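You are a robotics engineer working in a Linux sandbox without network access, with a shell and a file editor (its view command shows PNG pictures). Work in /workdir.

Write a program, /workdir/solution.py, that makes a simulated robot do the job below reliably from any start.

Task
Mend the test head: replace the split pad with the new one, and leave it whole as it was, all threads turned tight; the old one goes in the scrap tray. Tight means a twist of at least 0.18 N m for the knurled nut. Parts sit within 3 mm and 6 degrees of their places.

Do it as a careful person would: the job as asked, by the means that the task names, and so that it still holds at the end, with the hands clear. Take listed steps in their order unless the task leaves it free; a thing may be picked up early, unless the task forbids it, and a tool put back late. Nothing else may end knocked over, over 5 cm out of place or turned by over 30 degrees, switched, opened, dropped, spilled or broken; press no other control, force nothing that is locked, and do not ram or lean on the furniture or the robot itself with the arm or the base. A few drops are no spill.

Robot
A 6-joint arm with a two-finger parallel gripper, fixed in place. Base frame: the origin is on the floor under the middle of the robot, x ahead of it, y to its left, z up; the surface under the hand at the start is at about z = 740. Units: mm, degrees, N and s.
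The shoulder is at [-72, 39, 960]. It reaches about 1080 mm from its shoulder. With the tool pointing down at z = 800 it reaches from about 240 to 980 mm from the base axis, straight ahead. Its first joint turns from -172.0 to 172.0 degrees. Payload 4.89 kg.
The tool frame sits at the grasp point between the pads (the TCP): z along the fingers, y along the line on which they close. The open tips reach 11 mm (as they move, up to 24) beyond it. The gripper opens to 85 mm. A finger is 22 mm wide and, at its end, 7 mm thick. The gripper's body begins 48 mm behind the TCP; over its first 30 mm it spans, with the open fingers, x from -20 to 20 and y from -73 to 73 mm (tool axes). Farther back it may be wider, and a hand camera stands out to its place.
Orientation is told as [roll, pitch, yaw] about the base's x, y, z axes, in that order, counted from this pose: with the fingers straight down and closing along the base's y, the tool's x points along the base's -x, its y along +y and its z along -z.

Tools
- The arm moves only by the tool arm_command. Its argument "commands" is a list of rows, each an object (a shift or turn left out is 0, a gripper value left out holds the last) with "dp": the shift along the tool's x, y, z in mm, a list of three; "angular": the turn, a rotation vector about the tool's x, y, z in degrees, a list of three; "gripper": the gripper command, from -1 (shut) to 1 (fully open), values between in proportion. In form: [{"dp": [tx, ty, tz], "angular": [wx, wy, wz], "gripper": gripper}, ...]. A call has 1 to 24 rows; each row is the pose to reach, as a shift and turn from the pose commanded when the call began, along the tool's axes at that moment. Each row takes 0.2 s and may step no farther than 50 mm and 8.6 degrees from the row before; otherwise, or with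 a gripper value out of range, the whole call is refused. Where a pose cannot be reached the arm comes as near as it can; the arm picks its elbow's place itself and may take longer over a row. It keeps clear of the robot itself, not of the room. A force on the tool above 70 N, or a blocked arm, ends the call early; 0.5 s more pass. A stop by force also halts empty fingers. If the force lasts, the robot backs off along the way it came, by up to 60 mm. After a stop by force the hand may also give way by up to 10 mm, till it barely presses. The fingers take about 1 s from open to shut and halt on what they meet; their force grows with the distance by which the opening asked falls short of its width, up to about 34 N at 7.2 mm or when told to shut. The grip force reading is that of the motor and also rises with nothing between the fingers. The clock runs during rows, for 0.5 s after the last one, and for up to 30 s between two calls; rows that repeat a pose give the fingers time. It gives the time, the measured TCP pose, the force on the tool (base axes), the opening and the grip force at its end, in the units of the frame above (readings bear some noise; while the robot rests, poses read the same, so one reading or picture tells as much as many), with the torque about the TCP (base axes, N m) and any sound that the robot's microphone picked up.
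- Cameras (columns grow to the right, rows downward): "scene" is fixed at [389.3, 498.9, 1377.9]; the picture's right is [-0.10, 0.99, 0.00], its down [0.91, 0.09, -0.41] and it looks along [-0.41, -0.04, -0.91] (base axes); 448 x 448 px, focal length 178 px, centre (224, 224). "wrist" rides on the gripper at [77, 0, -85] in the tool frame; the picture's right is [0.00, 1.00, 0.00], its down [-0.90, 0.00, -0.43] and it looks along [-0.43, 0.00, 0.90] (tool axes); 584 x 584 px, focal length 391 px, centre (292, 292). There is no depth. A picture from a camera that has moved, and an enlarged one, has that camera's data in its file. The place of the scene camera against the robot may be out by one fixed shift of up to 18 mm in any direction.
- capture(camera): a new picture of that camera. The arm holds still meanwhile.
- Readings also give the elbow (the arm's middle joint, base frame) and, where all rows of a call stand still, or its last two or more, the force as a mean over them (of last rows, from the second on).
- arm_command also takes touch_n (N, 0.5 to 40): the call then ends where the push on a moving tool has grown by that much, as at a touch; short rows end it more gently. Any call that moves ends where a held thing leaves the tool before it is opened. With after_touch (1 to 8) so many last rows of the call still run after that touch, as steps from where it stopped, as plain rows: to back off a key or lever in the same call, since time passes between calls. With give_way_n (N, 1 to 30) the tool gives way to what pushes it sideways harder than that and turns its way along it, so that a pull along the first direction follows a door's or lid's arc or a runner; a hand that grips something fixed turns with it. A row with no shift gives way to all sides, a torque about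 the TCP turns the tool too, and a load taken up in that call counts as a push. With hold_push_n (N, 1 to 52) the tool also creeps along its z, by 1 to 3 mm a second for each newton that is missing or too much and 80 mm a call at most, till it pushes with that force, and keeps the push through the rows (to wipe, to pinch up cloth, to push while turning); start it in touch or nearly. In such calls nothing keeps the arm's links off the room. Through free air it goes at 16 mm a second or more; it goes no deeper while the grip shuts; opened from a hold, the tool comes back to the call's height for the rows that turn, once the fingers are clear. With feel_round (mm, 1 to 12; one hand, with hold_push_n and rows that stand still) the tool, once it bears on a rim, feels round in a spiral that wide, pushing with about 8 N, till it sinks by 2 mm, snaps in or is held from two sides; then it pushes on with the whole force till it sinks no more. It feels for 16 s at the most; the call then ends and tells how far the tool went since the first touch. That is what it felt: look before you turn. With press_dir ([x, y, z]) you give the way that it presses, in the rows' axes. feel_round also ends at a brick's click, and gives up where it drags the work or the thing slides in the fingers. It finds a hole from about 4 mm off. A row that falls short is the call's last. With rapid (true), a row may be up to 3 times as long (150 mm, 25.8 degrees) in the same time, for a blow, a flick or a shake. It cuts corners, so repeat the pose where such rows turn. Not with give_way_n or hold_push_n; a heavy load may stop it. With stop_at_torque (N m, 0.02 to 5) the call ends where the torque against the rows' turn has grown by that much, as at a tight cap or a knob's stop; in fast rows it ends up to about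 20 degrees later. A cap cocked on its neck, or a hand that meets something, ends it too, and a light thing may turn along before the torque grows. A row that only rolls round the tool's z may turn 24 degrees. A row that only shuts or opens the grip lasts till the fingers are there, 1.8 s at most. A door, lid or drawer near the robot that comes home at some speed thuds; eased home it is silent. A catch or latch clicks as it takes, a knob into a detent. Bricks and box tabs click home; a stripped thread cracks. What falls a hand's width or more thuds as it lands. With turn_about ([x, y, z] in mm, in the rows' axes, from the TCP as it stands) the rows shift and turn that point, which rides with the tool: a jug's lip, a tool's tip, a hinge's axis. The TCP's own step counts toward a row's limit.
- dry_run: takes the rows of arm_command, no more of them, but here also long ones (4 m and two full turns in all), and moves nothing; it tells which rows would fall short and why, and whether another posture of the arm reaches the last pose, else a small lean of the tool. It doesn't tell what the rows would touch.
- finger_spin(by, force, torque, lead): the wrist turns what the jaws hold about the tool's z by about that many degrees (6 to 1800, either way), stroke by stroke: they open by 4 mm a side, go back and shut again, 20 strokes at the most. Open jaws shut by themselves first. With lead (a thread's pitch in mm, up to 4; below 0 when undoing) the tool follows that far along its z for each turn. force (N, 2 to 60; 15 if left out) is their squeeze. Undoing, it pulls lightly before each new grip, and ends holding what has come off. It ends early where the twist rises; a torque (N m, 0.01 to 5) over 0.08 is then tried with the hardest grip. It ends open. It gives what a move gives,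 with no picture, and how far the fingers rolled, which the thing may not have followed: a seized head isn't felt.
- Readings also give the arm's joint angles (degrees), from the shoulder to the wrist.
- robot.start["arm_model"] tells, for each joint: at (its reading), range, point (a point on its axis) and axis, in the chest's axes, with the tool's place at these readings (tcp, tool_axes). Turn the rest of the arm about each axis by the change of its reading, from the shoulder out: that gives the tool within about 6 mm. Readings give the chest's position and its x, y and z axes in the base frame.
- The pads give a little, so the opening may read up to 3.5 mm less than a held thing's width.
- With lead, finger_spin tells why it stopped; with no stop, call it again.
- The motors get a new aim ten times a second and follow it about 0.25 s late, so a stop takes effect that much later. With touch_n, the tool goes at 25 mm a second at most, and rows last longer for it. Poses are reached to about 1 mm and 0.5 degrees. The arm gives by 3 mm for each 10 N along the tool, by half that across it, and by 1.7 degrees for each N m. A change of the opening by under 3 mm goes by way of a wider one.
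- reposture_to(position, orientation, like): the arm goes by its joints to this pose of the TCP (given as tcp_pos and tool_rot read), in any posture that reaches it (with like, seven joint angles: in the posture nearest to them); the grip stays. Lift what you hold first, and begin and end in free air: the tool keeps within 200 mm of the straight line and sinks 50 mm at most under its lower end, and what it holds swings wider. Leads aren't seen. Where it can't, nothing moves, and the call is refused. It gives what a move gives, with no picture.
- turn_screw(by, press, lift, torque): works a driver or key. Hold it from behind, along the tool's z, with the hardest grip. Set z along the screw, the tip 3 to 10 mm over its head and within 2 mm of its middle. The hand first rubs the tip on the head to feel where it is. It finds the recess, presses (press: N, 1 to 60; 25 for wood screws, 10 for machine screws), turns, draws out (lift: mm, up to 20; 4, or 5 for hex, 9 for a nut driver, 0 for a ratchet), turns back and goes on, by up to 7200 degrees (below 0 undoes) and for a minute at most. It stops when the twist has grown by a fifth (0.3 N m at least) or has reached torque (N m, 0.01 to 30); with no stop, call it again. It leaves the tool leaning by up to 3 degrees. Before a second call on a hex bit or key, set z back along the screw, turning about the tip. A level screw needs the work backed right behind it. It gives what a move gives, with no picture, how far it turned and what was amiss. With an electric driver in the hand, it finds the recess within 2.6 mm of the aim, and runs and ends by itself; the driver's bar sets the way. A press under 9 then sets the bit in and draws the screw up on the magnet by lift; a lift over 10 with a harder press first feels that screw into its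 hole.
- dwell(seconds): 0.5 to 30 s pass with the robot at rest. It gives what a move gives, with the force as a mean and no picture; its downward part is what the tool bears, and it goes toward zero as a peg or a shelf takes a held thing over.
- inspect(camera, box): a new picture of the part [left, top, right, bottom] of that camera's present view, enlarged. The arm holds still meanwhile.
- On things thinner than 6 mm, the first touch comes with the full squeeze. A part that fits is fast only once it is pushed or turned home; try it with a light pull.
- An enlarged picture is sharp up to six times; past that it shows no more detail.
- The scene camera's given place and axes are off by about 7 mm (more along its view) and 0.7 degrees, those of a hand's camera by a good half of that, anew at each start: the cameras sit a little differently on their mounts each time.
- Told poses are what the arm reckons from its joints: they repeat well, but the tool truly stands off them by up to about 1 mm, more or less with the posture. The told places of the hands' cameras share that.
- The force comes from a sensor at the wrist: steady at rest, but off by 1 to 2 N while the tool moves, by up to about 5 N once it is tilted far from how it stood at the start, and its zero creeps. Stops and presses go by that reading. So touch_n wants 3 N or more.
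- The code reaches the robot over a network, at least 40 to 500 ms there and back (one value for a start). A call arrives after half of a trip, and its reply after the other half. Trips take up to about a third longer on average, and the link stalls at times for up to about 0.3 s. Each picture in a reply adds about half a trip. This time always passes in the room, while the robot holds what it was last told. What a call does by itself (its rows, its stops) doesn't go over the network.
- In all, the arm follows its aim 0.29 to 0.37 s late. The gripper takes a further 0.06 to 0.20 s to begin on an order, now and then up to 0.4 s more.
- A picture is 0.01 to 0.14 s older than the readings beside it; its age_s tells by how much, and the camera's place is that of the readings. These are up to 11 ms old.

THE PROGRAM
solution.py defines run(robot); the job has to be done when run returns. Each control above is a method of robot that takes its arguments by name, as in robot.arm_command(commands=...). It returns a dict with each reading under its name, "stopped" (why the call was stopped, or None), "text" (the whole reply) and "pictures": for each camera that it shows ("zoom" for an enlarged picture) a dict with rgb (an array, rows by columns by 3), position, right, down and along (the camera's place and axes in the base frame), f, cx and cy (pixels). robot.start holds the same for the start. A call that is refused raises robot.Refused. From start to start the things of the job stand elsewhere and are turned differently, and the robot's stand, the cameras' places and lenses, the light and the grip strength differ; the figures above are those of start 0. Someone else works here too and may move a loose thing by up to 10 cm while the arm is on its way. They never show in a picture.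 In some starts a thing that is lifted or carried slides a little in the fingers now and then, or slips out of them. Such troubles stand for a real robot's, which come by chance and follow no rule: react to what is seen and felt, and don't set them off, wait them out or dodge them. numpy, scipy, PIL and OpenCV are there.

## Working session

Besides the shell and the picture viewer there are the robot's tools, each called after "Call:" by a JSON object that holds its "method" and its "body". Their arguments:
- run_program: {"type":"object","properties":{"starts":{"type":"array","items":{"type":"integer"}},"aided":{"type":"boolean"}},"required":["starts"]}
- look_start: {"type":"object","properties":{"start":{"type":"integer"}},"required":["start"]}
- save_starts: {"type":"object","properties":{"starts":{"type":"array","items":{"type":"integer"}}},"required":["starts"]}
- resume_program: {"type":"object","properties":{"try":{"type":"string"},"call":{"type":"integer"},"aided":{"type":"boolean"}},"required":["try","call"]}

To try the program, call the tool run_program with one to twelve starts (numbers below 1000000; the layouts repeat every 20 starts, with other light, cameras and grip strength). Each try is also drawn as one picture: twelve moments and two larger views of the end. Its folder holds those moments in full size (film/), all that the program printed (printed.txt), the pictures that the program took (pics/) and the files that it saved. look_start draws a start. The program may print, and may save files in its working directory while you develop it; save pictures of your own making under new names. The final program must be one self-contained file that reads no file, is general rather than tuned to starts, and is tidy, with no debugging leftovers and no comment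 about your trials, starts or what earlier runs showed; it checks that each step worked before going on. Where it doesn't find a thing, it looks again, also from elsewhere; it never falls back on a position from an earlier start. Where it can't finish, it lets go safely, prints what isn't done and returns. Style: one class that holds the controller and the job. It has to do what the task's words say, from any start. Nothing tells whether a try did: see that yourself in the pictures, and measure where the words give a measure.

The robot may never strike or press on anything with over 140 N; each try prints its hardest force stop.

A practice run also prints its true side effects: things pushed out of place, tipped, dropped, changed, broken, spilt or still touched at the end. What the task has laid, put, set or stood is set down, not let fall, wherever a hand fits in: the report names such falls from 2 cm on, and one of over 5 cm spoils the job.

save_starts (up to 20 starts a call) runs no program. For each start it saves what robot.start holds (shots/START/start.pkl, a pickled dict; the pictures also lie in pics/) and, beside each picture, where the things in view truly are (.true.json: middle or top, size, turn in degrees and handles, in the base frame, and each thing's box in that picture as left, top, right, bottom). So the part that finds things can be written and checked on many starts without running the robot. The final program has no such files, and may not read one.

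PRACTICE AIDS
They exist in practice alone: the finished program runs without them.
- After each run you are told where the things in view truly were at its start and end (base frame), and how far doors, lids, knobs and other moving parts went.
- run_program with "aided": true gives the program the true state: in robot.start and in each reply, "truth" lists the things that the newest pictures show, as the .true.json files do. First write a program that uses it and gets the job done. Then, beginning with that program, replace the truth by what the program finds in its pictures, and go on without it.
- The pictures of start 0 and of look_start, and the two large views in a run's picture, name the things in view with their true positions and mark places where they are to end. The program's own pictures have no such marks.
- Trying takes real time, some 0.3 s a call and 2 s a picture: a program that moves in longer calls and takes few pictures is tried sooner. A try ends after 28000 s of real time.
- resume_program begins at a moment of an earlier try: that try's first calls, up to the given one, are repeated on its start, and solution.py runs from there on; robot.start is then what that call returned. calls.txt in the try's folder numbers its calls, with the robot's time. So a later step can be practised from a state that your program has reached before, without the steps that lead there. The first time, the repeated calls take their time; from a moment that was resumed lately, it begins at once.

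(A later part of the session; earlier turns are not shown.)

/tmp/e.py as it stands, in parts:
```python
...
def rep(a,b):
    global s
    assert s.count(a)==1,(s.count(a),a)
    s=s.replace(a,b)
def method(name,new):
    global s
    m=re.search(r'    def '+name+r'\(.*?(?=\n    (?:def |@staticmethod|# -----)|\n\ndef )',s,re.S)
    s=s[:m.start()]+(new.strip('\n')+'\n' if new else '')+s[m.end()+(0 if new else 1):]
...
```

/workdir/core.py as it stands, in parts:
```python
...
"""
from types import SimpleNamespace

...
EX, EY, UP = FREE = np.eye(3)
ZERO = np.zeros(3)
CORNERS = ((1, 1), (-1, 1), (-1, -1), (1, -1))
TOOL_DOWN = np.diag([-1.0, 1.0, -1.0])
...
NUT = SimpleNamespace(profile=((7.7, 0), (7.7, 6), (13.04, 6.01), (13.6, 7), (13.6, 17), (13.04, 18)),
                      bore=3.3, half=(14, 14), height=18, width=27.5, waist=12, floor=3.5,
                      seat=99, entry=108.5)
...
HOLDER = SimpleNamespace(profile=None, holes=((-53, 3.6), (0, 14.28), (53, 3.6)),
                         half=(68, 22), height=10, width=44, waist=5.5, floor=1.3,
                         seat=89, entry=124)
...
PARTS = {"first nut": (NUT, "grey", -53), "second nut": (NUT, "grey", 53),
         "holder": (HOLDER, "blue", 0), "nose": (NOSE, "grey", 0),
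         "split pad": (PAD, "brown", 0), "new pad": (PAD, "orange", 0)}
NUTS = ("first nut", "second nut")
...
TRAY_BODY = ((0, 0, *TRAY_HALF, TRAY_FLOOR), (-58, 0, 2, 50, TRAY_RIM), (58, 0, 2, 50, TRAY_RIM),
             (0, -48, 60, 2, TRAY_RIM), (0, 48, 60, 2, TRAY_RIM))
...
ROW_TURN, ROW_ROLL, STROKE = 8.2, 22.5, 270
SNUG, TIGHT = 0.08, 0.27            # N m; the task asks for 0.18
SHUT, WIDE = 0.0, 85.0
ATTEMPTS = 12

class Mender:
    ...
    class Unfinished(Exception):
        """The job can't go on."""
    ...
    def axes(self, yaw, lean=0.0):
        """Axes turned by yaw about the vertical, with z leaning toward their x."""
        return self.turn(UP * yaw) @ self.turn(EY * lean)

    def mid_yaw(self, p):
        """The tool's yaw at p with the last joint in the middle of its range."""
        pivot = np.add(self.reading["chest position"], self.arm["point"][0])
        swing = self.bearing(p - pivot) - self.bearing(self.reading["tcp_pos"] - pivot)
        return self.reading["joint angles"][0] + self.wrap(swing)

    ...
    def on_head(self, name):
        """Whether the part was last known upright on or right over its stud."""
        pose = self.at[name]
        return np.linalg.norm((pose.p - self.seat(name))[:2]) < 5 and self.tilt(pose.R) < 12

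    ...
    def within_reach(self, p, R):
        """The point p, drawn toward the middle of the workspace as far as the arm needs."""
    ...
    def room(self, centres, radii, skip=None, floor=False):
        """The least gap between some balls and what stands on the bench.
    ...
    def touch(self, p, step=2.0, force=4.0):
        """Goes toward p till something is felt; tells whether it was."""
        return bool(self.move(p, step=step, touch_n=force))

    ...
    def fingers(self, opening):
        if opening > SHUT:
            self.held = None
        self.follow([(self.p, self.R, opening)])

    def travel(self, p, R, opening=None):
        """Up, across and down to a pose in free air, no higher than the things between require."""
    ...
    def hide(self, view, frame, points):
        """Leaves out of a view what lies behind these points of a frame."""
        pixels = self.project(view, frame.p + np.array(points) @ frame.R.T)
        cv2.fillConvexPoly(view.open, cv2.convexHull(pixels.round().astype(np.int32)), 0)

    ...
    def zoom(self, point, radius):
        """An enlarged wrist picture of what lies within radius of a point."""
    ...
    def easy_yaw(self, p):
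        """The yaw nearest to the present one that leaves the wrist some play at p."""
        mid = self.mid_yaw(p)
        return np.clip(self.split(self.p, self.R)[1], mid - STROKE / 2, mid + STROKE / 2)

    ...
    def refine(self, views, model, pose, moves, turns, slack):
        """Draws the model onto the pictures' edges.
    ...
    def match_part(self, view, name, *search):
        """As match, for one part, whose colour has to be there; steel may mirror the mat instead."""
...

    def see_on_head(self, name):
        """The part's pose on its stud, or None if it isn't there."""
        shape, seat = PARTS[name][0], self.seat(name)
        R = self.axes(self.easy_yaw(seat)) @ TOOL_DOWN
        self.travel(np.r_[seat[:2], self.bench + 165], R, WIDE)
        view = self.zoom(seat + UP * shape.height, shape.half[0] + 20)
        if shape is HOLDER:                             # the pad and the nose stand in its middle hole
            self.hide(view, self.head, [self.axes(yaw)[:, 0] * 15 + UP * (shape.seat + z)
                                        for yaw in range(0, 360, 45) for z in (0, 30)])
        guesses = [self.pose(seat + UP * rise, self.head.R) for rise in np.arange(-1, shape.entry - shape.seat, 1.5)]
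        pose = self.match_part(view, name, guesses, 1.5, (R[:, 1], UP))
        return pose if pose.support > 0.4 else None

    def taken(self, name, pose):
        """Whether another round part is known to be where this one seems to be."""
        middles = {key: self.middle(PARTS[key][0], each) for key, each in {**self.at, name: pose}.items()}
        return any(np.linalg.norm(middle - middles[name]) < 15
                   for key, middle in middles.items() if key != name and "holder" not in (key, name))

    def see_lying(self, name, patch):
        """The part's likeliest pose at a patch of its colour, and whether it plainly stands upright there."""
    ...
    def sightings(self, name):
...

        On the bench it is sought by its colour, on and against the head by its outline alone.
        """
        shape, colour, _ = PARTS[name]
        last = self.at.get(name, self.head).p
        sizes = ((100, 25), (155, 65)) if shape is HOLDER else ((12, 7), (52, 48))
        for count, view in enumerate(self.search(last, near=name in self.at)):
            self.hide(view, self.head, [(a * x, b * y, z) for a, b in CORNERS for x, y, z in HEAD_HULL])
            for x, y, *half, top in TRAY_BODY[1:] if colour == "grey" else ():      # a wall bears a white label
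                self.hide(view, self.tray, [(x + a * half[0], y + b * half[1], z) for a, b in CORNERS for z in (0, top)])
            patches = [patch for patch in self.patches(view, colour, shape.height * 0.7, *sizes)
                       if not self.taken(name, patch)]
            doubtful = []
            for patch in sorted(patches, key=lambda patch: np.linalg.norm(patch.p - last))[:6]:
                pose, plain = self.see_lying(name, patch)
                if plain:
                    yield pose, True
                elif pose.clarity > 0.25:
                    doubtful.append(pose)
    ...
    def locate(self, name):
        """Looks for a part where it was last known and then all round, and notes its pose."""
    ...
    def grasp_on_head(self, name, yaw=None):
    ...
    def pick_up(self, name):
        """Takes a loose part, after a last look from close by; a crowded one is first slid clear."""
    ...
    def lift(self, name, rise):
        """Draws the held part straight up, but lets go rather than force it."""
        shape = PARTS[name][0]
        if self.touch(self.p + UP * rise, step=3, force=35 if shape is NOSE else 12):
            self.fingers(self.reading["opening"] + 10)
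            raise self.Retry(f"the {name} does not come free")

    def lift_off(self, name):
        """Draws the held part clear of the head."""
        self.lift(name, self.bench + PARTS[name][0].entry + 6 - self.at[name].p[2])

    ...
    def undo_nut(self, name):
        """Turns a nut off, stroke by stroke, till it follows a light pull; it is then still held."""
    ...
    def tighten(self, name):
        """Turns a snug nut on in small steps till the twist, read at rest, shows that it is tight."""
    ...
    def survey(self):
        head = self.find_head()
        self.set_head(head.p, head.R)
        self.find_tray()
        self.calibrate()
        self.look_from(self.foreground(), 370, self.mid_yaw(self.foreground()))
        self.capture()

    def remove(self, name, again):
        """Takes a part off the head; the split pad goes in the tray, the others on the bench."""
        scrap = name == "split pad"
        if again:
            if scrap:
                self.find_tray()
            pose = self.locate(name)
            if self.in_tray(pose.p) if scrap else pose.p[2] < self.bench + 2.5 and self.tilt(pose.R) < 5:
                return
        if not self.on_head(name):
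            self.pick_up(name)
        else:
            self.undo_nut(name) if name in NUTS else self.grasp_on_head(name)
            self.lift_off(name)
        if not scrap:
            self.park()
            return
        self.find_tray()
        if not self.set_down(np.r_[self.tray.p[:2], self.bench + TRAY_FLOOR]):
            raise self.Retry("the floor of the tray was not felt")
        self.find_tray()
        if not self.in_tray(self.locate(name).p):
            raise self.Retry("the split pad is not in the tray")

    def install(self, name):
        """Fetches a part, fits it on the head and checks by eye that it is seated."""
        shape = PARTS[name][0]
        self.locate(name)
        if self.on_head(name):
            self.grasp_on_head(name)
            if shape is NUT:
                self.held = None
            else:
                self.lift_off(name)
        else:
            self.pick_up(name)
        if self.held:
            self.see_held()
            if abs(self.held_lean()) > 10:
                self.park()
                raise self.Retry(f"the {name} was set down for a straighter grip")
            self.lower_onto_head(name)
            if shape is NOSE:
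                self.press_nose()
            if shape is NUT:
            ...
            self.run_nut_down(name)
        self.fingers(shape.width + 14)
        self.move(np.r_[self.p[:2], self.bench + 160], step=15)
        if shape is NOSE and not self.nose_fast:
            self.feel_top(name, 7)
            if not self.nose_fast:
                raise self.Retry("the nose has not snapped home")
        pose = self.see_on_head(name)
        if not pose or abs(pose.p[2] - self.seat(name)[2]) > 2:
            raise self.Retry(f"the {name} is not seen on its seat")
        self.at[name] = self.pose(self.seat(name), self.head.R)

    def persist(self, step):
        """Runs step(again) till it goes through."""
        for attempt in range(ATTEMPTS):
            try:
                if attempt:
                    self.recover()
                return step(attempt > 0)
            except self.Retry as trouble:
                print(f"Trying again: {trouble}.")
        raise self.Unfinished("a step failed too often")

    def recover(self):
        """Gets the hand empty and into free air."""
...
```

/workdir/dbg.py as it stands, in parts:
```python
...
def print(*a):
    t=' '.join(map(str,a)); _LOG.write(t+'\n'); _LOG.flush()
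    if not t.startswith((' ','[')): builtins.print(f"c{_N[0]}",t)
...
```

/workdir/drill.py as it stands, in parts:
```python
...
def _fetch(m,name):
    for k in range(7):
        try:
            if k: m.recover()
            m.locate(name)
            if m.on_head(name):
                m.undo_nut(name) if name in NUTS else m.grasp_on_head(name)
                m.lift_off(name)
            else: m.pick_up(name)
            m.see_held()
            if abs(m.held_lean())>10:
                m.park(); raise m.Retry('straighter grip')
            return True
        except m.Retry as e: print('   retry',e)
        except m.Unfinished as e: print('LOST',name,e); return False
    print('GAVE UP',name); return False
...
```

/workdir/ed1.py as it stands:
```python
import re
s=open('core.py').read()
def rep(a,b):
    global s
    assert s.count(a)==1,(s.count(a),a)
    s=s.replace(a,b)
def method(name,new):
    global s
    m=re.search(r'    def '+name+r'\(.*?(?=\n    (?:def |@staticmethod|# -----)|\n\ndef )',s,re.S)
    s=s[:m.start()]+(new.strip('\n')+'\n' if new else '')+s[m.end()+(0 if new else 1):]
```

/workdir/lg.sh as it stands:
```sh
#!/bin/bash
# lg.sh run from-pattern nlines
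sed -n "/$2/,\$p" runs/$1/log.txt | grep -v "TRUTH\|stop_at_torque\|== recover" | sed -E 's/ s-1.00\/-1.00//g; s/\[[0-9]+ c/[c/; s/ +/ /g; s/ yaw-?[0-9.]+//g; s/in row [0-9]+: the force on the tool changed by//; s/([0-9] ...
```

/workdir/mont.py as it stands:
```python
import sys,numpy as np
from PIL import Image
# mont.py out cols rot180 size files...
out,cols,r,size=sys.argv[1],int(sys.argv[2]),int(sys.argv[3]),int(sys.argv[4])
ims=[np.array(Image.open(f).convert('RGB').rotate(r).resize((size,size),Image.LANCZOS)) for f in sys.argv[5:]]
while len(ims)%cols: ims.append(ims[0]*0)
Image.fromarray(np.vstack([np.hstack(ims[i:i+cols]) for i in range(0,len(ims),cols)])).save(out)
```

View /workdir/a.png

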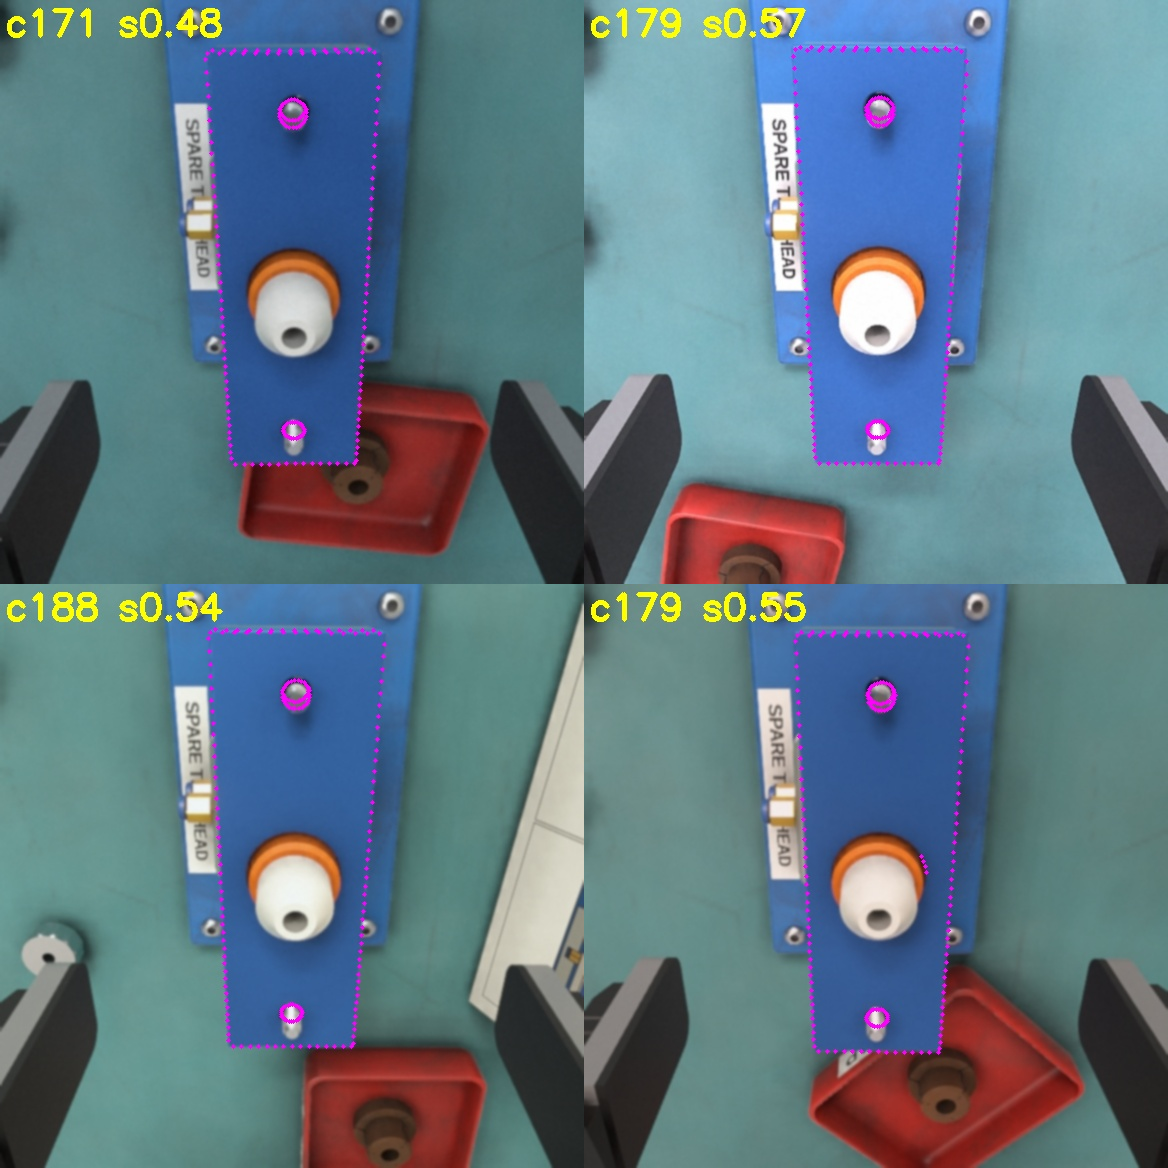

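```bash
cd /workdir && grep "see_on_head holder -> None" runs/02[12]_*/log.txt | head -12; f=$(grep "see_on_head holder -> None" runs/02[12]_*/log.txt | head -6 | sed -E 's/log.txt:.*c([0-9]+)\].*/ \1/' | awk '{printf "%sfit_%03d.jpg ", $1, $2}'); python3 mont.py a.png 3 0 400 $f
```

```text
runs/021_start3/log.txt:  [356 c179] see_on_head holder -> None 
runs/021_start5/log.txt:  [354 c157] see_on_head holder -> None 
runs/021_start6/log.txt:  [339 c161] see_on_head holder -> None 
runs/021_start7/log.txt:  [576 c278] see_on_head holder -> None 
runs/021_start8/log.txt:  [339 c151] see_on_head holder -> None 
runs/021_start9/log.txt:  [303 c137] see_on_head holder -> None 
runs/022_start11/log.txt:  [467 c208] see_on_head holder -> None 
runs/022_start4/log.txt:  [557 c275] see_on_head holder -> None 
```

View /workdir/a.png

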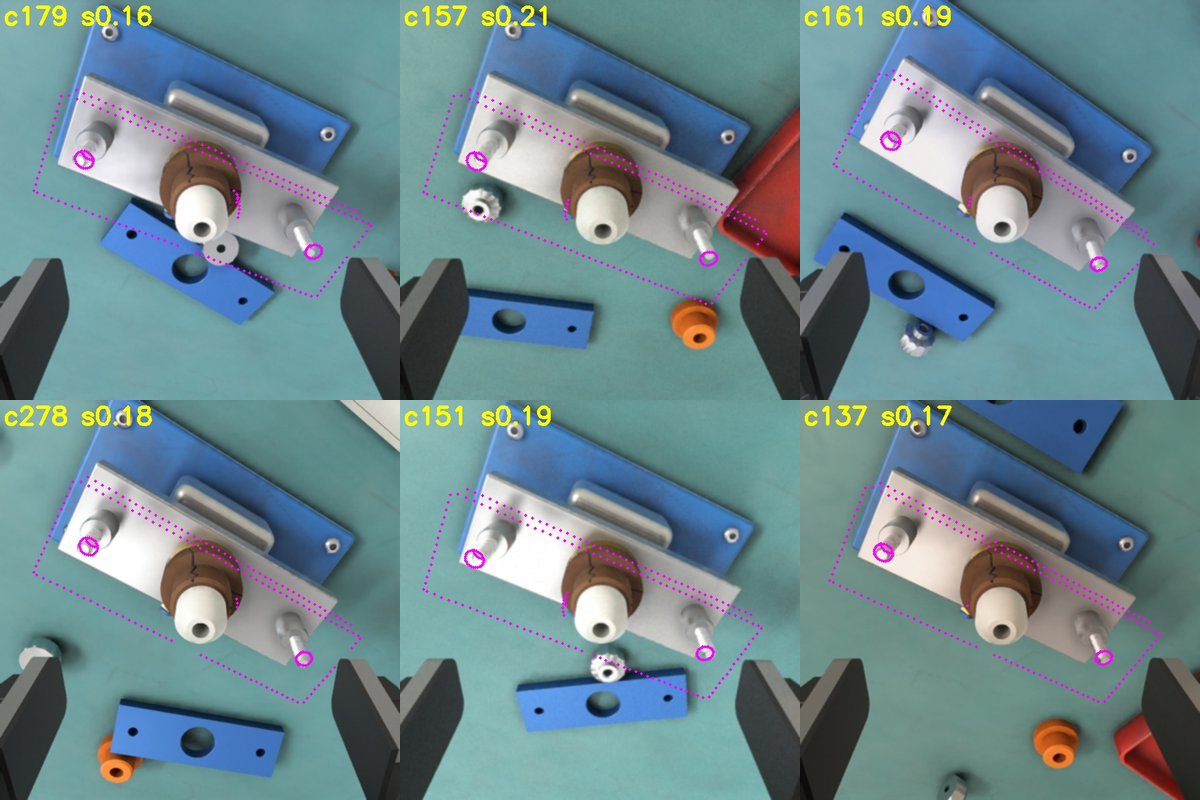

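```bash
cd /workdir && cat ed1.py - > /tmp/e.py <<'EOF'
method('see_on_head','''
    def see_on_head(self, name):
        """The part's pose on its stud or None; one not plainly seated gets a second look from the side."""
        shape, seat, poses = PARTS[name][0], self.seat(name), []
        guesses = [self.pose(seat + UP * rise, self.head.R) for rise in np.arange(-1, shape.entry - shape.seat, 1.5)]
        yaw = self.easy_yaw(seat)
        for swing in (0, 75 if yaw < self.mid_yaw(seat) else -75):
            R = self.axes(yaw + swing) @ TOOL_DOWN
            self.travel(np.r_[seat[:2], self.bench + 165], R, WIDE)
            view = self.zoom(seat + UP * shape.height, shape.half[0] + 20)
            if shape is HOLDER:                         # the pad and the nose stand in its middle hole
                self.hide(view, self.head, [self.axes(side)[:, 0] * 15 + UP * (shape.seat + z)
                                            for side in range(0, 360, 45) for z in (0, 30)])
            pose = self.match_part(view, name, guesses, 1.5, (R[:, 1], UP))
            if pose.support > 0.4:
                if abs(pose.p[2] - seat[2]) < SEATED:
                    return pose
                poses.append(pose)
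        return max(poses, key=lambda pose: pose.support, default=None)
''')
rep('''SHUT, WIDE = 0.0, 85.0
''','''SEATED = 2.0                        # the most that a fitted part may stand off its seat
SHUT, WIDE = 0.0, 85.0
''')
method('lift_off','''
    def take_off(self, name):
        """Grips or unscrews a part of the head and draws it clear of its stud."""
        if name in NUTS:
            self.undo_nut(name)
        else:
            self.grasp_on_head(name)
        self.lift(name, self.bench + PARTS[name][0].entry + 6 - self.at[name].p[2])
''')
rep('''        if not self.on_head(name):
            self.pick_up(name)
        else:
            self.undo_nut(name) if name in NUTS else self.grasp_on_head(name)
            self.lift_off(name)
''','''        if self.on_head(name):
            self.take_off(name)
        else:
            self.pick_up(name)
''')
rep('def remove(self, name, again):','def remove(self, name, attempt):')
rep('''        if again:
            if scrap:''','''        if attempt:
            if scrap:''')
rep('def install(self, name):','def install(self, name, attempt):')
rep('''        if self.on_head(name):
            self.grasp_on_head(name)
            if shape is NUT:
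                self.held = None
            else:
                self.lift_off(name)
        else:
            self.pick_up(name)
''','''        if not self.on_head(name):
            self.pick_up(name)
        elif shape is NUT and attempt % 3:              # it is turned on twice before it is started afresh
            self.grasp_on_head(name)
            self.held = None
        else:
            self.take_off(name)
''')
rep('self.seat(name)[2]) > 2:','self.seat(name)[2]) > SEATED:')
method('persist','''
    def persist(self, step):
        """Runs step(attempt) till it goes through."""
        for attempt in range(ATTEMPTS):
            try:
                if attempt:
                    self.recover()
                return step(attempt)
            except (self.Retry, self.robot.Refused) as trouble:
                print(f"Trying again: {trouble}.")
        raise self.Unfinished("a step failed too often")
''')
method('work','''
    def withdraw(self):
        """Leaves the hand open and high; a part for which no free place is found is lowered where it is."""
        try:
            self.recover()
        except self.Retry:
            if self.held:
                self.touch(np.r_[self.p[:2], self.bench + 15], step=5)
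                self.fingers(self.reading["opening"] + 14)
        self.travel(self.within_reach(np.r_[self.p[:2], self.bench + 260], self.R), self.R, WIDE)

    def work(self):
        steps = [("find the test head and the tray", lambda attempt: self.survey()),
                 ("find the new pad", lambda attempt: self.locate("new pad"))]
        steps += [(f"take off the {name}", partial(self.remove, name))
                  for name in (*NUTS, "holder", "nose", "split pad")]
        steps += [(f"fit the {name}", partial(self.install, name)) for name in ("new pad", "nose", "holder", *NUTS)]
        steps += [(f"tighten the {name}", lambda attempt, name=name: self.tighten(name)) for name in (NUTS[1], *NUTS)]
        steps += [("check the scrap tray", lambda attempt: self.remove("split pad", attempt + 1))]
        try:
            while steps:
                self.persist(steps[0][1])
                steps.pop(0)
            print("The test head is mended and the split pad is in the scrap tray.")
        except (self.Unfinished, ArithmeticError, ValueError, cv2.error) as trouble:
            print(f"Stopped: {trouble}. Not done: {'; '.join(label for label, _ in steps)}.")
        try:
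            self.withdraw()
        except (self.Retry, self.robot.Refused) as trouble:
            print(f"The hand could not be drawn clear: {trouble}.")
''')
rep('from types import SimpleNamespace','from functools import partial\nfrom types import SimpleNamespace')
open('core.py','w').write(s)
EOF
python3 /tmp/e.py; tail -30 core.py | head -5; awk 'length>120{print FILENAME":"FNR": "length": "$0}' core.py; tail -8 core.py
```

```text
            self.recover()
        except self.Retry:
            if self.held:
                self.touch(np.r_[self.p[:2], self.bench + 15], step=5)
                self.fingers(self.reading["opening"] + 14)
core.py:146: 121:         states = [(p0, lean0, yaw) for yaw in np.linspace(yaw0, yaw0 + roll, int(np.ceil(abs(roll) / ROW_ROLL)) + 1)[1:]]
core.py:204: 122:         return np.linalg.norm(miss) < 1 and self.room(points[4:6], 65, floor=True) > 5 and points[4, 2] > self.bench + 110
core.py:677: 122:         poses = [self.refine(views, [(PARTS[name][0], ZERO)], guess, FREE, FREE, 3) for guess in guesses if guess.support]
core.py:875: 121:                 self.hide(view, self.tray, [(x + a * half[0], y + b * half[1], z) for a, b in CORNERS for z in (0, top)])
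        try:
            self.withdraw()
        except (self.Retry, self.robot.Refused) as trouble:
            print(f"The hand could not be drawn clear: {trouble}.")


def run(robot):
    Mender(robot).work()
```

```bash
cd /workdir && python3 -c "import core; print('ok')" && grep -n "def take_off\|def withdraw\|SEATED\|lift_off" core.py dbg.py drill.py inj.py; awk 'length>120{print FNR": "length}' core.py; ls runs | tail -3
```

```text
ok
core.py:57:SEATED = 2.0                        # the most that a fitted part may stand off its seat
core.py:834:                if abs(pose.p[2] - seat[2]) < SEATED:
core.py:1124:    def take_off(self, name):
core.py:1298:        if not pose or abs(pose.p[2] - self.seat(name)[2]) > SEATED:
core.py:1325:    def withdraw(self):
drill.py:43:                m.lift_off(name)
drill.py:58:            m.lift_off(name); home=m.at[name]
146: 121
204: 122
677: 122
875: 121
023_start109
023_start110
023_start111
```

```bash
cd /workdir && cat ed1.py - > /tmp/e.py <<'EOF'
rep('''        states = [(p0, lean0, yaw) for yaw in np.linspace(yaw0, yaw0 + roll, int(np.ceil(abs(roll) / ROW_ROLL)) + 1)[1:]]
''','''        rolls = np.linspace(yaw0, yaw0 + roll, int(np.ceil(abs(roll) / ROW_ROLL)) + 1)
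        states = [(p0, lean0, yaw) for yaw in rolls[1:]]
''')
rep('''        return np.linalg.norm(miss) < 1 and self.room(points[4:6], 65, floor=True) > 5 and points[4, 2] > self.bench + 110
''','''        wrist_clear = self.room(points[4:6], 65, floor=True) > 5 and points[4, 2] > self.bench + 110
        return np.linalg.norm(miss) < 1 and wrist_clear
''')
rep('''        poses = [self.refine(views, [(PARTS[name][0], ZERO)], guess, FREE, FREE, 3) for guess in guesses if guess.support]
''','''        model = [(PARTS[name][0], ZERO)]
        poses = [self.refine(views, model, guess, FREE, FREE, 3) for guess in guesses if guess.support]
''')
rep('''            for x, y, *half, top in TRAY_BODY[1:] if colour == "grey" else ():      # a wall bears a white label
                self.hide(view, self.tray, [(x + a * half[0], y + b * half[1], z) for a, b in CORNERS for z in (0, top)])
''','''            for x, y, dx, dy, top in TRAY_BODY[1:] if colour == "grey" else ():     # a wall bears a white label
                self.hide(view, self.tray, [(x + a * dx, y + b * dy, z) for a, b in CORNERS for z in (0, top)])
''')
open('core.py','w').write(s)
EOF
python3 /tmp/e.py
python3 - <<'EOF'
s=open('/workdir/drill.py').read()
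s=s.replace('''                m.undo_nut(name) if name in NUTS else m.grasp_on_head(name)
                m.lift_off(name)
''','''                m.take_off(name)
''').replace('''            m.undo_nut(name) if name in NUTS else m.grasp_on_head(name)
            m.lift_off(name); home''','''            m.take_off(name); home''')
open('/workdir/drill.py','w').write(s)
EOF
grep -n lift_off *.py | grep -v "core_v\|solution"; awk 'length>120{print FNR": "length}' core.py
(cat core.py dbg.py drill.py; echo "SEED=2; COUNT={'first nut':0,'second nut':1,'holder':1,'nose':2,'split pad':2}") > solution.py; python3 -c "import ast;ast.parse(open('/workdir/solution.py').read())"
```

```text
(no output)
```

Call:
{"method": "run_program", "body": {"starts": [12,13,14,15,16,17,18,19,1,2], "aided": true}}

```text
start 12: the program ran to its end; ended at 389 s after 134 calls; force stops 0; side effects: th nut on the floor; picture: runs/024_start12/film.png
truly, at the start (base frame, mm): new pad middle [267.0, 797.0, 752.0], turned 172.0 degrees; pad holder middle [228.0, 685.0, 834.0], turned 0.0 degrees; centring nose middle [228.0, 685.0, 855.0], turned 0.0 degrees; knurled nut middle [175.0, 685.0, 848.0], turned 0.0 degrees; knurled nut middle [281.0, 685.0, 848.0], turned 0.0 degrees; split pad middle [228.0, 685.0, 832.0], turned 0.0 degrees; scrap top [391.0, 724.0, 744.0], turned -8.0 degrees
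truly, at the end (base frame, mm): new pad middle [267.0, 797.0, 752.0], turned 172.0 degrees; pad holder middle [228.0, 685.0, 834.0], turned 0.0 degrees; centring nose middle [228.0, 685.0, 855.0], turned 0.0 degrees; knurled nut middle [176.0, 544.0, 749.0], turned -90.0 degrees; split pad middle [228.0, 685.0, 832.0], turned 0.0 degrees; scrap top [391.0, 724.0, 744.0], turned -8.0 degrees; scrap tray middle [391.0, 724.0, 753.0], turned -8.0 degrees; leaflet middle [289.0, 1033.0, 873.0], turned -1.0 degrees
c85 DROP 1 second nut d21 still -> [([-110.0, -440.0, -726.0], 90)]
c134 LOST second nut the second nut was not found

start 13: the program ran to its end; ended at 658 s after 306 calls; force stops 0; side effects: none; picture: runs/024_start13/film.png
truly, at the start (base frame, mm): new pad middle [456.0, 621.0, 752.0], turned 61.0 degrees; pad holder middle [278.0, 685.0, 834.0], turned 0.0 degrees; centring nose middle [278.0, 685.0, 855.0], turned 0.0 degrees; knurled nut middle [225.0, 685.0, 848.0], turned 0.0 degrees; knurled nut middle [331.0, 685.0, 848.0], turned 0.0 degrees; split pad middle [278.0, 685.0, 832.0], turned 0.0 degrees; scrap top [498.0, 745.0, 744.0], turned 0.0 degrees
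truly, at the end (base frame, mm): new pad middle [456.0, 621.0, 752.0], turned 61.0 degrees; pad holder middle [375.0, 496.0, 745.0], turned 8.0 degrees; centring nose middle [248.0, 670.0, 823.0], turned -98.0 degrees; knurled nut middle [240.0, 540.0, 749.0], turned -87.0 degrees; knurled nut middle [124.0, 657.0, 749.0], turned -135.0 degrees; split pad middle [278.0, 685.0, 832.0], turned 0.0 degrees; scrap top [498.0, 745.0, 744.0], turned 0.0 degrees; scrap tray middle [498.0, 745.0, 753.0], turned 0.0 degrees; leaflet middle [353.0, 973.0, 873.0], turned -1.0 degrees
c87 DROP 1 second nut d80 still -> [([37.0, -94.0, 9.0], 180)]
c211 DROP 2 holder d10 still -> [([37.0, 154.0, 5.0], 0)]
c262 DROP 3 nose d18 still -> [([-30.0, -15.0, 83.0], 90)]
c306 LOST nose the nose was not found

start 14: the program ran to its end; ended at 462 s after 218 calls; force stops 0; side effects: none; picture: runs/024_start14/film.png
truly, at the start (base frame, mm): backing ring middle [328.0, 685.0, 816.0], turned 0.0 degrees; new pad middle [367.0, 527.0, 752.0], turned -126.0 degrees; pad holder middle [328.0, 685.0, 834.0], turned 0.0 degrees; centring nose middle [328.0, 685.0, 855.0], turned 0.0 degrees; knurled nut middle [275.0, 685.0, 848.0], turned 0.0 degrees; knurled nut middle [381.0, 685.0, 848.0], turned 0.0 degrees; split pad middle [328.0, 685.0, 832.0], turned 0.0 degrees; scrap top [538.0, 706.0, 744.0], turned 85.0 degrees
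truly, at the end (base frame, mm): new pad middle [367.0, 526.0, 752.0], turned -126.0 degrees; knurled nut middle [252.0, 556.0, 749.0], turned -90.0 degrees; knurled nut middle [341.0, 555.0, 754.0], turned 119.0 degrees; scrap top [538.0, 706.0, 744.0], turned 85.0 degrees; scrap tray middle [538.0, 706.0, 753.0], turned 85.0 degrees; leaflet middle [305.0, 991.0, 873.0], turned -20.0 degrees
c87 DROP 1 second nut d54 moving -> [([18.0, -135.0, 13.0], 90)]
c218 GAVE UP second nut

start 15: the program ran to its end; ended at 355 s after 143 calls; force stops 0; side effects: th nut on the floor; picture: runs/024_start15/film.png
truly, at the start (base frame, mm): new pad middle [445.0, 383.0, 752.0], turned 67.0 degrees; pad holder middle [278.0, 535.0, 834.0], turned 0.0 degrees; centring nose middle [278.0, 535.0, 855.0], turned 0.0 degrees; knurled nut middle [225.0, 535.0, 848.0], turned 0.0 degrees; knurled nut middle [331.0, 535.0, 848.0], turned 0.0 degrees; split pad middle [278.0, 535.0, 832.0], turned 0.0 degrees; scrap top [498.0, 595.0, 744.0], turned 0.0 degrees
truly, at the end (base frame, mm): new pad middle [445.0, 383.0, 752.0], turned 67.0 degrees; pad holder middle [278.0, 535.0, 834.0], turned 0.0 degrees; knurled nut middle [879.0, -252.0, 14.0], turned -90.0 degrees; scrap top [498.0, 595.0, 744.0], turned 0.0 degrees; leaflet middle [402.0, 831.0, 873.0], turned -18.0 degrees; scrap tray middle [498.0, 595.0, 753.0], turned 0.0 degrees
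c91 DROP 1 second nut d6 still -> []
c143 LOST second nut the second nut was not found

start 16: the program ran to its end; ended at 740 s after 281 calls; force stops 1, the hardest at 80 N; side effects: none; picture: runs/024_start16/film.png
truly, at the start (base frame, mm): backing ring middle [328.0, 685.0, 816.0], turned 0.0 degrees; new pad middle [418.0, 556.0, 752.0], turned -123.0 degrees; pad holder middle [328.0, 685.0, 834.0], turned 0.0 degrees; centring nose middle [328.0, 685.0, 855.0], turned 0.0 degrees; knurled nut middle [275.0, 685.0, 848.0], turned 0.0 degrees; knurled nut middle [381.0, 685.0, 848.0], turned 0.0 degrees; split pad middle [328.0, 685.0, 832.0], turned 0.0 degrees; scrap top [484.0, 704.0, 744.0], turned 74.0 degrees
truly, at the end (base frame, mm): backing ring middle [328.0, 685.0, 816.0], turned 0.0 degrees; new pad middle [418.0, 556.0, 752.0], turned -123.0 degrees; pad holder middle [322.0, 768.0, 745.0], turned -10.0 degrees; knurled nut middle [251.0, 557.0, 749.0], turned -90.0 degrees; knurled nut middle [335.0, 512.0, 749.0], turned 155.0 degrees; split pad middle [328.0, 685.0, 832.0], turned -1.0 degrees; leaflet middle [348.0, 905.0, 873.0], turned 4.0 degrees; scrap tray middle [484.0, 704.0, 753.0], turned 74.0 degrees
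c91 DROP 1 second nut d82 still -> [([-128.0, -98.0, 9.0], 180)]
c175 DROP 2 holder d17 moving -> [([20.0, 75.0, 13.0], 170)]
c281 GAVE UP holder

start 17: the program ran to its end; ended at 1131 s after 462 calls; force stops 0; side effects: none; picture: runs/024_start17/film.png
truly, at the start (base frame, mm): new pad middle [383.0, 404.0, 752.0], turned 73.0 degrees; pad holder middle [278.0, 585.0, 834.0], turned 0.0 degrees; centring nose middle [278.0, 585.0, 855.0], turned 0.0 degrees; knurled nut middle [225.0, 585.0, 848.0], turned 0.0 degrees; knurled nut middle [331.0, 585.0, 848.0], turned 0.0 degrees; split pad middle [278.0, 585.0, 832.0], turned 0.0 degrees; scrap top [448.0, 628.0, 744.0], turned -83.0 degrees; scrap tray middle [448.0, 628.0, 753.0], turned -83.0 degrees; leaflet middle [284.0, 891.0, 873.0], turned -6.0 degrees
truly, at the end (base frame, mm): backing ring middle [278.0, 585.0, 816.0], turned 0.0 degrees; new pad middle [383.0, 404.0, 752.0], turned 73.0 degrees; pad holder middle [52.0, 469.0, 745.0], turned -72.0 degrees; centring nose middle [304.0, 565.0, 822.0], turned -174.0 degrees; knurled nut middle [235.0, 434.0, 752.0], turned 8.0 degrees; knurled nut middle [124.0, 592.0, 749.0], turned 135.0 degrees; split pad middle [278.0, 585.0, 832.0], turned 0.0 degrees; scrap top [448.0, 628.0, 744.0], turned -83.0 degrees; scrap tray middle [448.0, 628.0, 753.0], turned -83.0 degrees; leaflet middle [284.0, 891.0, 873.0], turned -6.0 degrees
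c87 DROP 1 second nut d48 still -> [([66.0, 135.0, 9.0], 180)]
c159 DROP 2 holder d37 still -> [([-85.0, -234.0, 5.0], 0)]
c216 DROP 3 nose d10 still -> [([26.0, -20.0, 82.0], 122)]
c462 GAVE UP nose

start 18: the program ran to its end; ended at 424 s after 152 calls; force stops 0; side effects: none; picture: runs/024_start18/film.png
truly, at the start (base frame, mm): new pad middle [428.0, 552.0, 752.0], turned -127.0 degrees; pad holder middle [378.0, 685.0, 834.0], turned 0.0 degrees; knurled nut middle [325.0, 685.0, 848.0], turned 0.0 degrees; knurled nut middle [431.0, 685.0, 848.0], turned 0.0 degrees; scrap top [598.0, 745.0, 744.0], turned 0.0 degrees
truly, at the end (base frame, mm): new pad middle [428.0, 552.0, 752.0], turned -127.0 degrees; pad holder middle [378.0, 685.0, 834.0], turned 0.0 degrees; knurled nut middle [307.0, 552.0, 749.0], turned -91.0 degrees; knurled nut middle [497.0, 930.0, 752.0], turned -15.0 degrees; scrap top [598.0, 745.0, 744.0], turned 0.0 degrees; scrap tray middle [598.0, 745.0, 753.0], turned 0.0 degrees; leaflet middle [484.0, 1036.0, 873.0], turned 2.0 degrees
c91 DROP 1 second nut d32 moving -> [([119.0, 245.0, 12.0], 34)]
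c152 LOST second nut the second nut was not found

start 19: the program ran to its end; ended at 376 s after 125 calls; force stops 0; side effects: none; picture: runs/024_start19/film.png
truly, at the start (base frame, mm): new pad middle [427.0, 573.0, 752.0], turned 46.0 degrees; pad holder middle [378.0, 685.0, 834.0], turned 0.0 degrees; centring nose middle [378.0, 685.0, 855.0], turned 0.0 degrees; knurled nut middle [325.0, 685.0, 848.0], turned 0.0 degrees; knurled nut middle [431.0, 685.0, 848.0], turned 0.0 degrees; split pad middle [378.0, 685.0, 832.0], turned 0.0 degrees; scrap top [577.0, 619.0, 744.0], turned 163.0 degrees
truly, at the end (base frame, mm): new pad middle [427.0, 573.0, 752.0], turned 46.0 degrees; pad holder middle [378.0, 685.0, 834.0], turned 0.0 degrees; centring nose middle [378.0, 685.0, 855.0], turned 0.0 degrees; knurled nut middle [313.0, 551.0, 749.0], turned -93.0 degrees; knurled nut middle [289.0, 563.0, 750.0], turned -42.0 degrees; split pad middle [378.0, 685.0, 832.0], turned 0.0 degrees; scrap top [577.0, 619.0, 744.0], turned 163.0 degrees; leaflet middle [446.0, 866.0, 873.0], turned 8.0 degrees; scrap tray middle [577.0, 619.0, 753.0], turned 163.0 degrees
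c87 DROP 1 second nut d18 still -> [([63.0, -16.0, 108.0], 0)]
c125 drill ends: the second nut slipped out of the fingers

start 1: the program ran to its end; ended at 814 s after 388 calls; force stops 0; side effects: none; picture: runs/024_start1/film.png
truly, at the start (base frame, mm): new pad middle [389.0, 584.0, 752.0], turned -18.0 degrees; pad holder middle [328.0, 685.0, 834.0], turned 0.0 degrees; centring nose middle [328.0, 685.0, 855.0], turned 0.0 degrees; knurled nut middle [275.0, 685.0, 848.0], turned 0.0 degrees; knurled nut middle [381.0, 685.0, 848.0], turned 0.0 degrees; scrap top [585.0, 657.0, 744.0], turned 103.0 degrees
truly, at the end (base frame, mm): backing ring middle [328.0, 685.0, 816.0], turned 0.0 degrees; new pad middle [389.0, 584.0, 752.0], turned -18.0 degrees; pad holder middle [359.0, 424.0, 745.0], turned -21.0 degrees; centring nose middle [328.0, 524.0, 749.0], turned 41.0 degrees; knurled nut middle [232.0, 541.0, 749.0], turned -63.0 degrees; knurled nut middle [172.0, 656.0, 749.0], turned -106.0 degrees; split pad middle [439.0, 496.0, 752.0], turned 50.0 degrees; scrap top [585.0, 657.0, 744.0], turned 103.0 degrees; scrap tray middle [585.0, 657.0, 753.0], turned 103.0 degrees
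c87 DROP 1 second nut d22 still -> [([33.0, 7.0, 108.0], 0)]
c132 DROP 2 holder d56 moving -> [([6.0, -130.0, 5.0], 0)]
c162 DROP 3 nose d28 still -> [([-88.0, -67.0, 10.0], 124)]
c228 DROP 4 nose d15 moving -> [([30.0, -1.0, 81.0], 0)]
c283 DROP 5 split pad d19 moving -> [([30.0, 12.0, 89.0], 16)]
c335 DROP 6 split pad d13 moving -> [([97.0, 127.0, 16.0], 111)]

start 2: the program ran to its end; ended at 584 s after 257 calls; force stops 0; side effects: none; picture: runs/024_start2/film.png
truly, at the start (base frame, mm): new pad middle [624.0, 470.0, 752.0], turned 176.0 degrees; pad holder middle [378.0, 635.0, 834.0], turned 0.0 degrees; centring nose middle [378.0, 635.0, 855.0], turned 0.0 degrees; knurled nut middle [325.0, 635.0, 848.0], turned 0.0 degrees; knurled nut middle [431.0, 635.0, 848.0], turned 0.0 degrees; split pad middle [378.0, 635.0, 832.0], turned 0.0 degrees; scrap top [547.0, 674.0, 744.0], turned -44.0 degrees
truly, at the end (base frame, mm): new pad middle [624.0, 470.0, 752.0], turned 176.0 degrees; pad holder middle [378.0, 381.0, 745.0], turned -4.0 degrees; knurled nut middle [292.0, 512.0, 749.0], turned -91.0 degrees; knurled nut middle [224.0, 584.0, 749.0], turned 106.0 degrees; split pad middle [378.0, 635.0, 832.0], turned 0.0 degrees; scrap top [547.0, 674.0, 744.0], turned -44.0 degrees; scrap tray middle [547.0, 674.0, 753.0], turned -44.0 degrees
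c87 DROP 1 second nut d53 moving -> [([-175.0, -153.0, 14.0], 90)]
c142 DROP 2 holder d40 still -> [([15.0, -127.0, 4.0], 180)]
c178 DROP 3 nose d83 still -> [([33.0, -84.0, 8.0], 0)]
c200 DROP 4 nose d11 still -> [([610.0, 33.0, 8.0], 119)]
c257 LOST nose the nose was not found
```

```bash
cd /workdir && echo "--- 14"; ./lg.sh 024_start14 "DROP 1" 32; echo "--- 16"; ./lg.sh 024_start16 "DROP 2" 40
```

```text
--- 14
DROP 1 second nut d54 moving -> [([18.0, -135.0, 13], 90)]
 [c91] see_on_head second nut -> None 
 [c94] see_lying second nut <[347 549 740 ] tilt0.0> -> <[355 554 752] tilt92 s0.74/0.36> False 
 [c95] see_lying second nut <[428 319 740 ] tilt0.0> -> <[433 305 762] tilt140 s0.95/0.94> False 
 [c101] confirm second nut <[433 305 762] tilt140 s0.95/0.94> -> None 
 [c107] confirm second nut <[355 554 752] tilt92 s0.74/0.36> -> <[354 554 754 ] tilt90 s0.66/0.37> 
 c109 {'touch_n': 4.0} [346.4, 550.7, 791] [0.0, 0.0, -152] F[0.1, 0.0, 0] Tz0 op0 in row 15: the force on the tool changed b
 [c111] slide second nut -> None 
 retry the hand had no room round the second nut
 [c115] see_lying second nut <[341 548 740 ] tilt0.0> -> <[354 554 755] tilt89 s0.67/0.43> False 
 [c116] see_lying second nut <[112 540 740 ] tilt0.0> -> <[ 91 549 754] tilt90 s0.05/0.02> False 
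 [c117] see_lying second nut <[ 83 498 740 ] tilt0.0> -> <[100 503 761] tilt133 s0.00/0.00> False 
 [c118] see_lying second nut <[ -5 513 740 ] tilt0.0> -> <[ 8 513 745] tilt36 s0.07/0.01> False 
 [c119] see_lying second nut <[-43 488 740 ] tilt0.0> -> <[-57 468 759] tilt115 s0.08/0.03> False 
 [c125] confirm second nut <[354 554 755] tilt89 s0.67/0.43> -> <[354 554 754] tilt90 s0.64/0.30> 
 c127 {'touch_n': 4.0} [346.7, 550.2, 791] [0.0, -0.2, -152] F[0.1, 0.0, 0] Tz0 op0 in row 15: the force on the tool changed b
 [c129] slide second nut -> None 
 retry the hand had no room round the second nut
 [c133] see_lying second nut <[341 548 740 ] tilt0.0> -> <[354 553 755] tilt89 s0.66/0.44> False 
 [c134] see_lying second nut <[110 538 740 ] tilt0.0> -> <[ 91 549 754 ] tilt91 s0.05/0.02> False 
 [c135] see_lying second nut <[ 83 499 740 ] tilt0.0> -> <[ 98 503 759] tilt132 s0.06/0.02> False 
 [c136] see_lying second nut <[-14 508 740 ] tilt0.0> -> <[ -1 519 750] tilt69 s0.05/0.02> False 
 [c137] see_lying second nut <[-42 489 740 ] tilt0.0> -> <[-25 495 746] tilt43 s0.05/0.01> False 
 [c138] see_lying second nut <[-48 524 740 ] tilt0.0> -> <[-52 539 762] tilt131 s0.05/0.01> False 
 [c144] confirm second nut <[354 553 755] tilt89 s0.66/0.44> -> <[353 554 754] tilt90 s0.67/0.28> 
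 [c148] slide second nut -> None 
 retry the hand had no room round the second nut
 [c152] see_lying second nut <[340 547 740 ] tilt0.0> -> <[353 553 755] tilt89 s0.66/0.38> False 
 [c153] see_lying second nut <[114 542 740 ] tilt0.0> -> <[124 549 745] tilt45 s0.06/0.02> False 
 [c154] see_lying second nut <[ 82 498 740 ] tilt0.0> -> <[ 92 501 743] tilt20 s0.05/0.01> False 
 [c155] see_lying second nut <[ 50 557 740 ] tilt0.0> -> <[ 59 544 763] tilt157 s0.00/0.00> False 
 [c161] confirm second nut <[353 553 755] tilt89 s0.66/0.38> -> <[353 553 754] tilt90 s0.67/0.30> 
--- 16
DROP 2 holder d17 moving -> [([20.0, 75.0, 13], 170)]
 [c179] see_on_head holder -> None 
 [c184] see_lying holder <[340. 785 740 ] tilt0.0> -> <[351 779 760] tilt38 s0.41/0.10> False 
 [c187] see_lying holder <[354 761 740 ] tilt0.0> -> <[349 758 748] tilt10 s0.70/0.65> False 
 [c193] confirm holder <[349 758 748] tilt10 s0.70/0.65> -> <[349 759 748] tilt10 s0.66/0.56> 
 [c197] slide holder -> None 
 retry the hand had no room round the holder
 c198 {} [295.8, 720.9, 814] [-0.2, 1.7, -108] F[0.4, 5.9, -2] Tz0 op0 in row 7: the force on the tool passed its
 [c201] see_lying holder <[323 767 740 ] tilt0.0> -> <[322 768 739] tilt2 s0.79/0.64> False 
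 [c207] confirm holder <[322 768 739] tilt2 s0.79/0.64> -> <[322 768 741] tilt0 s0.60/0.49> 
 c211 {'touch_n': 6} [310.8, 771.0, 771] [0.0, -25.1, -9] F[-0.2, 1.0, -0] Tz-0 op51 
 retry the fingers met something on their way round the holder
 [c215] see_lying holder <[324 768 740 ] tilt0.0> -> <[323 768 740] tilt0 s0.81/0.69> False 
 [c221] confirm holder <[323 768 740] tilt0 s0.81/0.69> -> <[323. 768 740] tilt1 s0.67/0.55> 
 [c225] slide holder -> None 
 retry the hand had no room round the holder
 [c229] see_lying holder <[357 766 740 ] tilt0.0> -> <[356 766 740] tilt1 s0.78/0.62> False 
 [c235] confirm holder <[356 766 740] tilt1 s0.78/0.62> -> <[356 767 740] tilt1 s0.65/0.52> 
 [c239] slide holder -> None 
 retry the hand had no room round the holder
 [c243] see_lying holder <[322 766 740 ] tilt0.0> -> <[322 767 739] tilt1 s0.78/0.65> False 
 [c249] confirm holder <[322 767 739] tilt1 s0.78/0.65> -> <[322 767 740] tilt0 s0.70/0.60> 
 c253 {'touch_n': 6} [311.7, 769.8, 768] [0.0, -25.0, -9] F[0.2, 1.3, 0] Tz-0 op51 
 retry the fingers met something on their way round the holder
 [c257] see_lying holder <[323 767 740 ] tilt0.0> -> <[322 767 740. ] tilt0 s0.81/0.68> False 
 [c263] confirm holder <[322 767 740. ] tilt0 s0.81/0.68> -> <[322 767 740] tilt1 s0.66/0.50> 
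 [c267] slide holder -> None 
 retry the hand had no room round the holder
 [c271] see_lying holder <[357 766 740 ] tilt0.0> -> <[356 766 740] tilt1 s0.75/0.59> False 
 [c277] confirm holder <[356 766 740] tilt1 s0.75/0.59> -> <[356 767 740] tilt1 s0.69/0.55> 
 [c281] slide holder -> None 
 retry the hand had no room round the holder
GAVE UP holder
```

```bash
cd /workdir && ls runs/024_start14/pics | head -0; grep -n "c19[4-8]" runs/024_start16/log.txt | cut -c1-220; sed -n '194,199p' runs/024_start16/calls.txt | cut -c1-250; python3 mont.py a.png 3 0 400 runs/024_start14/fit_094.jpg runs/024_start14/fit_095.jpg runs/024_start14/fit_105.jpg runs/024_start16/fit_187.jpg runs/024_start16/fit_201.jpg runs/024_start16/fit_209.jpg;  echo "--- 17"; ./lg.sh 024_start17 "DROP 3" 200 | grep -v see_lying | head -24; echo "--- 13"; ./lg.sh 024_start13 "DROP 3" 200 | grep -v see_lying | head; echo "--- 18"; ./lg.sh 024_start18 "DROP 1" 200 | grep -v "s0.[01]" | head
```

```text
63:  [517 c197] slide holder -> None 
66:[517 c197] == recover
67:      c198 {} [295.8, 720.9, 814.3] [-0.2, 1.7, -108.0] F[0.4, 5.9, -2.9] Tz0.02 op0.0 in row 7: the force on the tool passed its
194 506.6 s arm_command
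195 510.7 s arm_command
196 515.4 s arm_command
197 517.2 s arm_command
198 520.0 s arm_command
199 522.9 s arm_command
--- 17
DROP 3 nose d10 still -> [([26.0, -20.0, 82], 122)]
 [c220] see_on_head nose -> None 
 [c229] confirm nose <[241 433 767] tilt116 s0.46/0.30> -> None 
 [c238] confirm nose <[232 433 747] tilt98 s0.49/0.34> -> None 
 [c254] confirm nose <[304 556 826] tilt122 s0.65/0.40> -> <[304 556 825] tilt122 s0.58/0.46> 
 [c254] slide nose -> None 
 retry the hand had no room round the nose
 [c259] see_on_head nose -> None 
 [c270] confirm nose <[243 436 769 ] tilt162 s0.43/0.28> -> None 
 [c280] confirm nose <[429 213 747] tilt45 s0.90/0.45> -> None 
 [c292] confirm nose <[304 557. 826] tilt122 s0.66/0.41> -> <[304 557 825] tilt122 s0.58/0.45> 
 [c292] slide nose -> None 
 retry the hand had no room round the nose
 [c297] see_on_head nose -> None 
 [c308] confirm nose <[243 435 766] tilt163 s0.43/0.33> -> None 
 [c318] confirm nose <[430 213 747] tilt45 s0.91/0.31> -> None 
 [c330] confirm nose <[304 556 826] tilt122 s0.65/0.42> -> <[304 556 826] tilt122 s0.62/0.47> 
 [c330] slide nose -> None 
 retry the hand had no room round the nose
 [c335] see_on_head nose -> None 
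 [c346] confirm nose <[244 436 770] tilt162 s0.42/0.28> -> None 
 [c361] confirm nose <[304 557. 826] tilt122 s0.65/0.43> -> <[304 556 826] tilt122 s0.60/0.49> 
 [c361] slide nose -> None 
 retry the hand had no room round the nose
--- 13
DROP 3 nose d18 still -> [([-30.0, -15.0, 83], 90)]
 [c266] see_on_head nose -> None 
LOST nose the nose was not found
--- 18
DROP 1 second nut d32 moving -> [([119.0, 245.0, 12], 34)]
 [c95] see_on_head second nut -> None 
 [c103] see_lying second nut <[500 315 740. ] tilt0.0> -> <[496 301 762] tilt133 s0.89/0.42> False 
 [c104] see_lying second nut <[558 295 740. ] tilt0.0> -> <[567 289 750] tilt67 s0.24/0.10> False 
 [c105] see_lying second nut <[913 315 740. ] tilt0.0> -> <[901 311 745] tilt46 s0.54/0.07> False 
 [c111] confirm second nut <[496 301 762] tilt133 s0.89/0.42> -> None 
 [c130] see_lying second nut <[975 543 740. ] tilt0.0> -> <[984 541 762] tilt141 s0.89/0.86> False 
 [c136] confirm second nut <[984 541 762] tilt141 s0.89/0.86> -> None 
 [c140] see_lying second nut <[ 269 1108 740. ] tilt0.0> -> <[ 278 1098 745] tilt46 s0.66/0.06> False 
 [c150] see_lying second nut <[ 815 1097 740. ] tilt0.0> -> <[ 816 1103 762] tilt135 s0.30/0.02> False Traceback (most recent call last):
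  File "/workdir/mont.py", line 5, in <module>
    ims=[np.array(Image.open(f).convert('RGB').rotate(r).resize((size,size),Image.LANCZOS)) for f in sys.argv[5:]]
                  ~~~~~~~~~~^^^
    fp = builtins.open(filename, "rb")
FileNotFoundError: [Errno 2] No such file or directory: 'runs/024_start14/fit_105.jpg'
```

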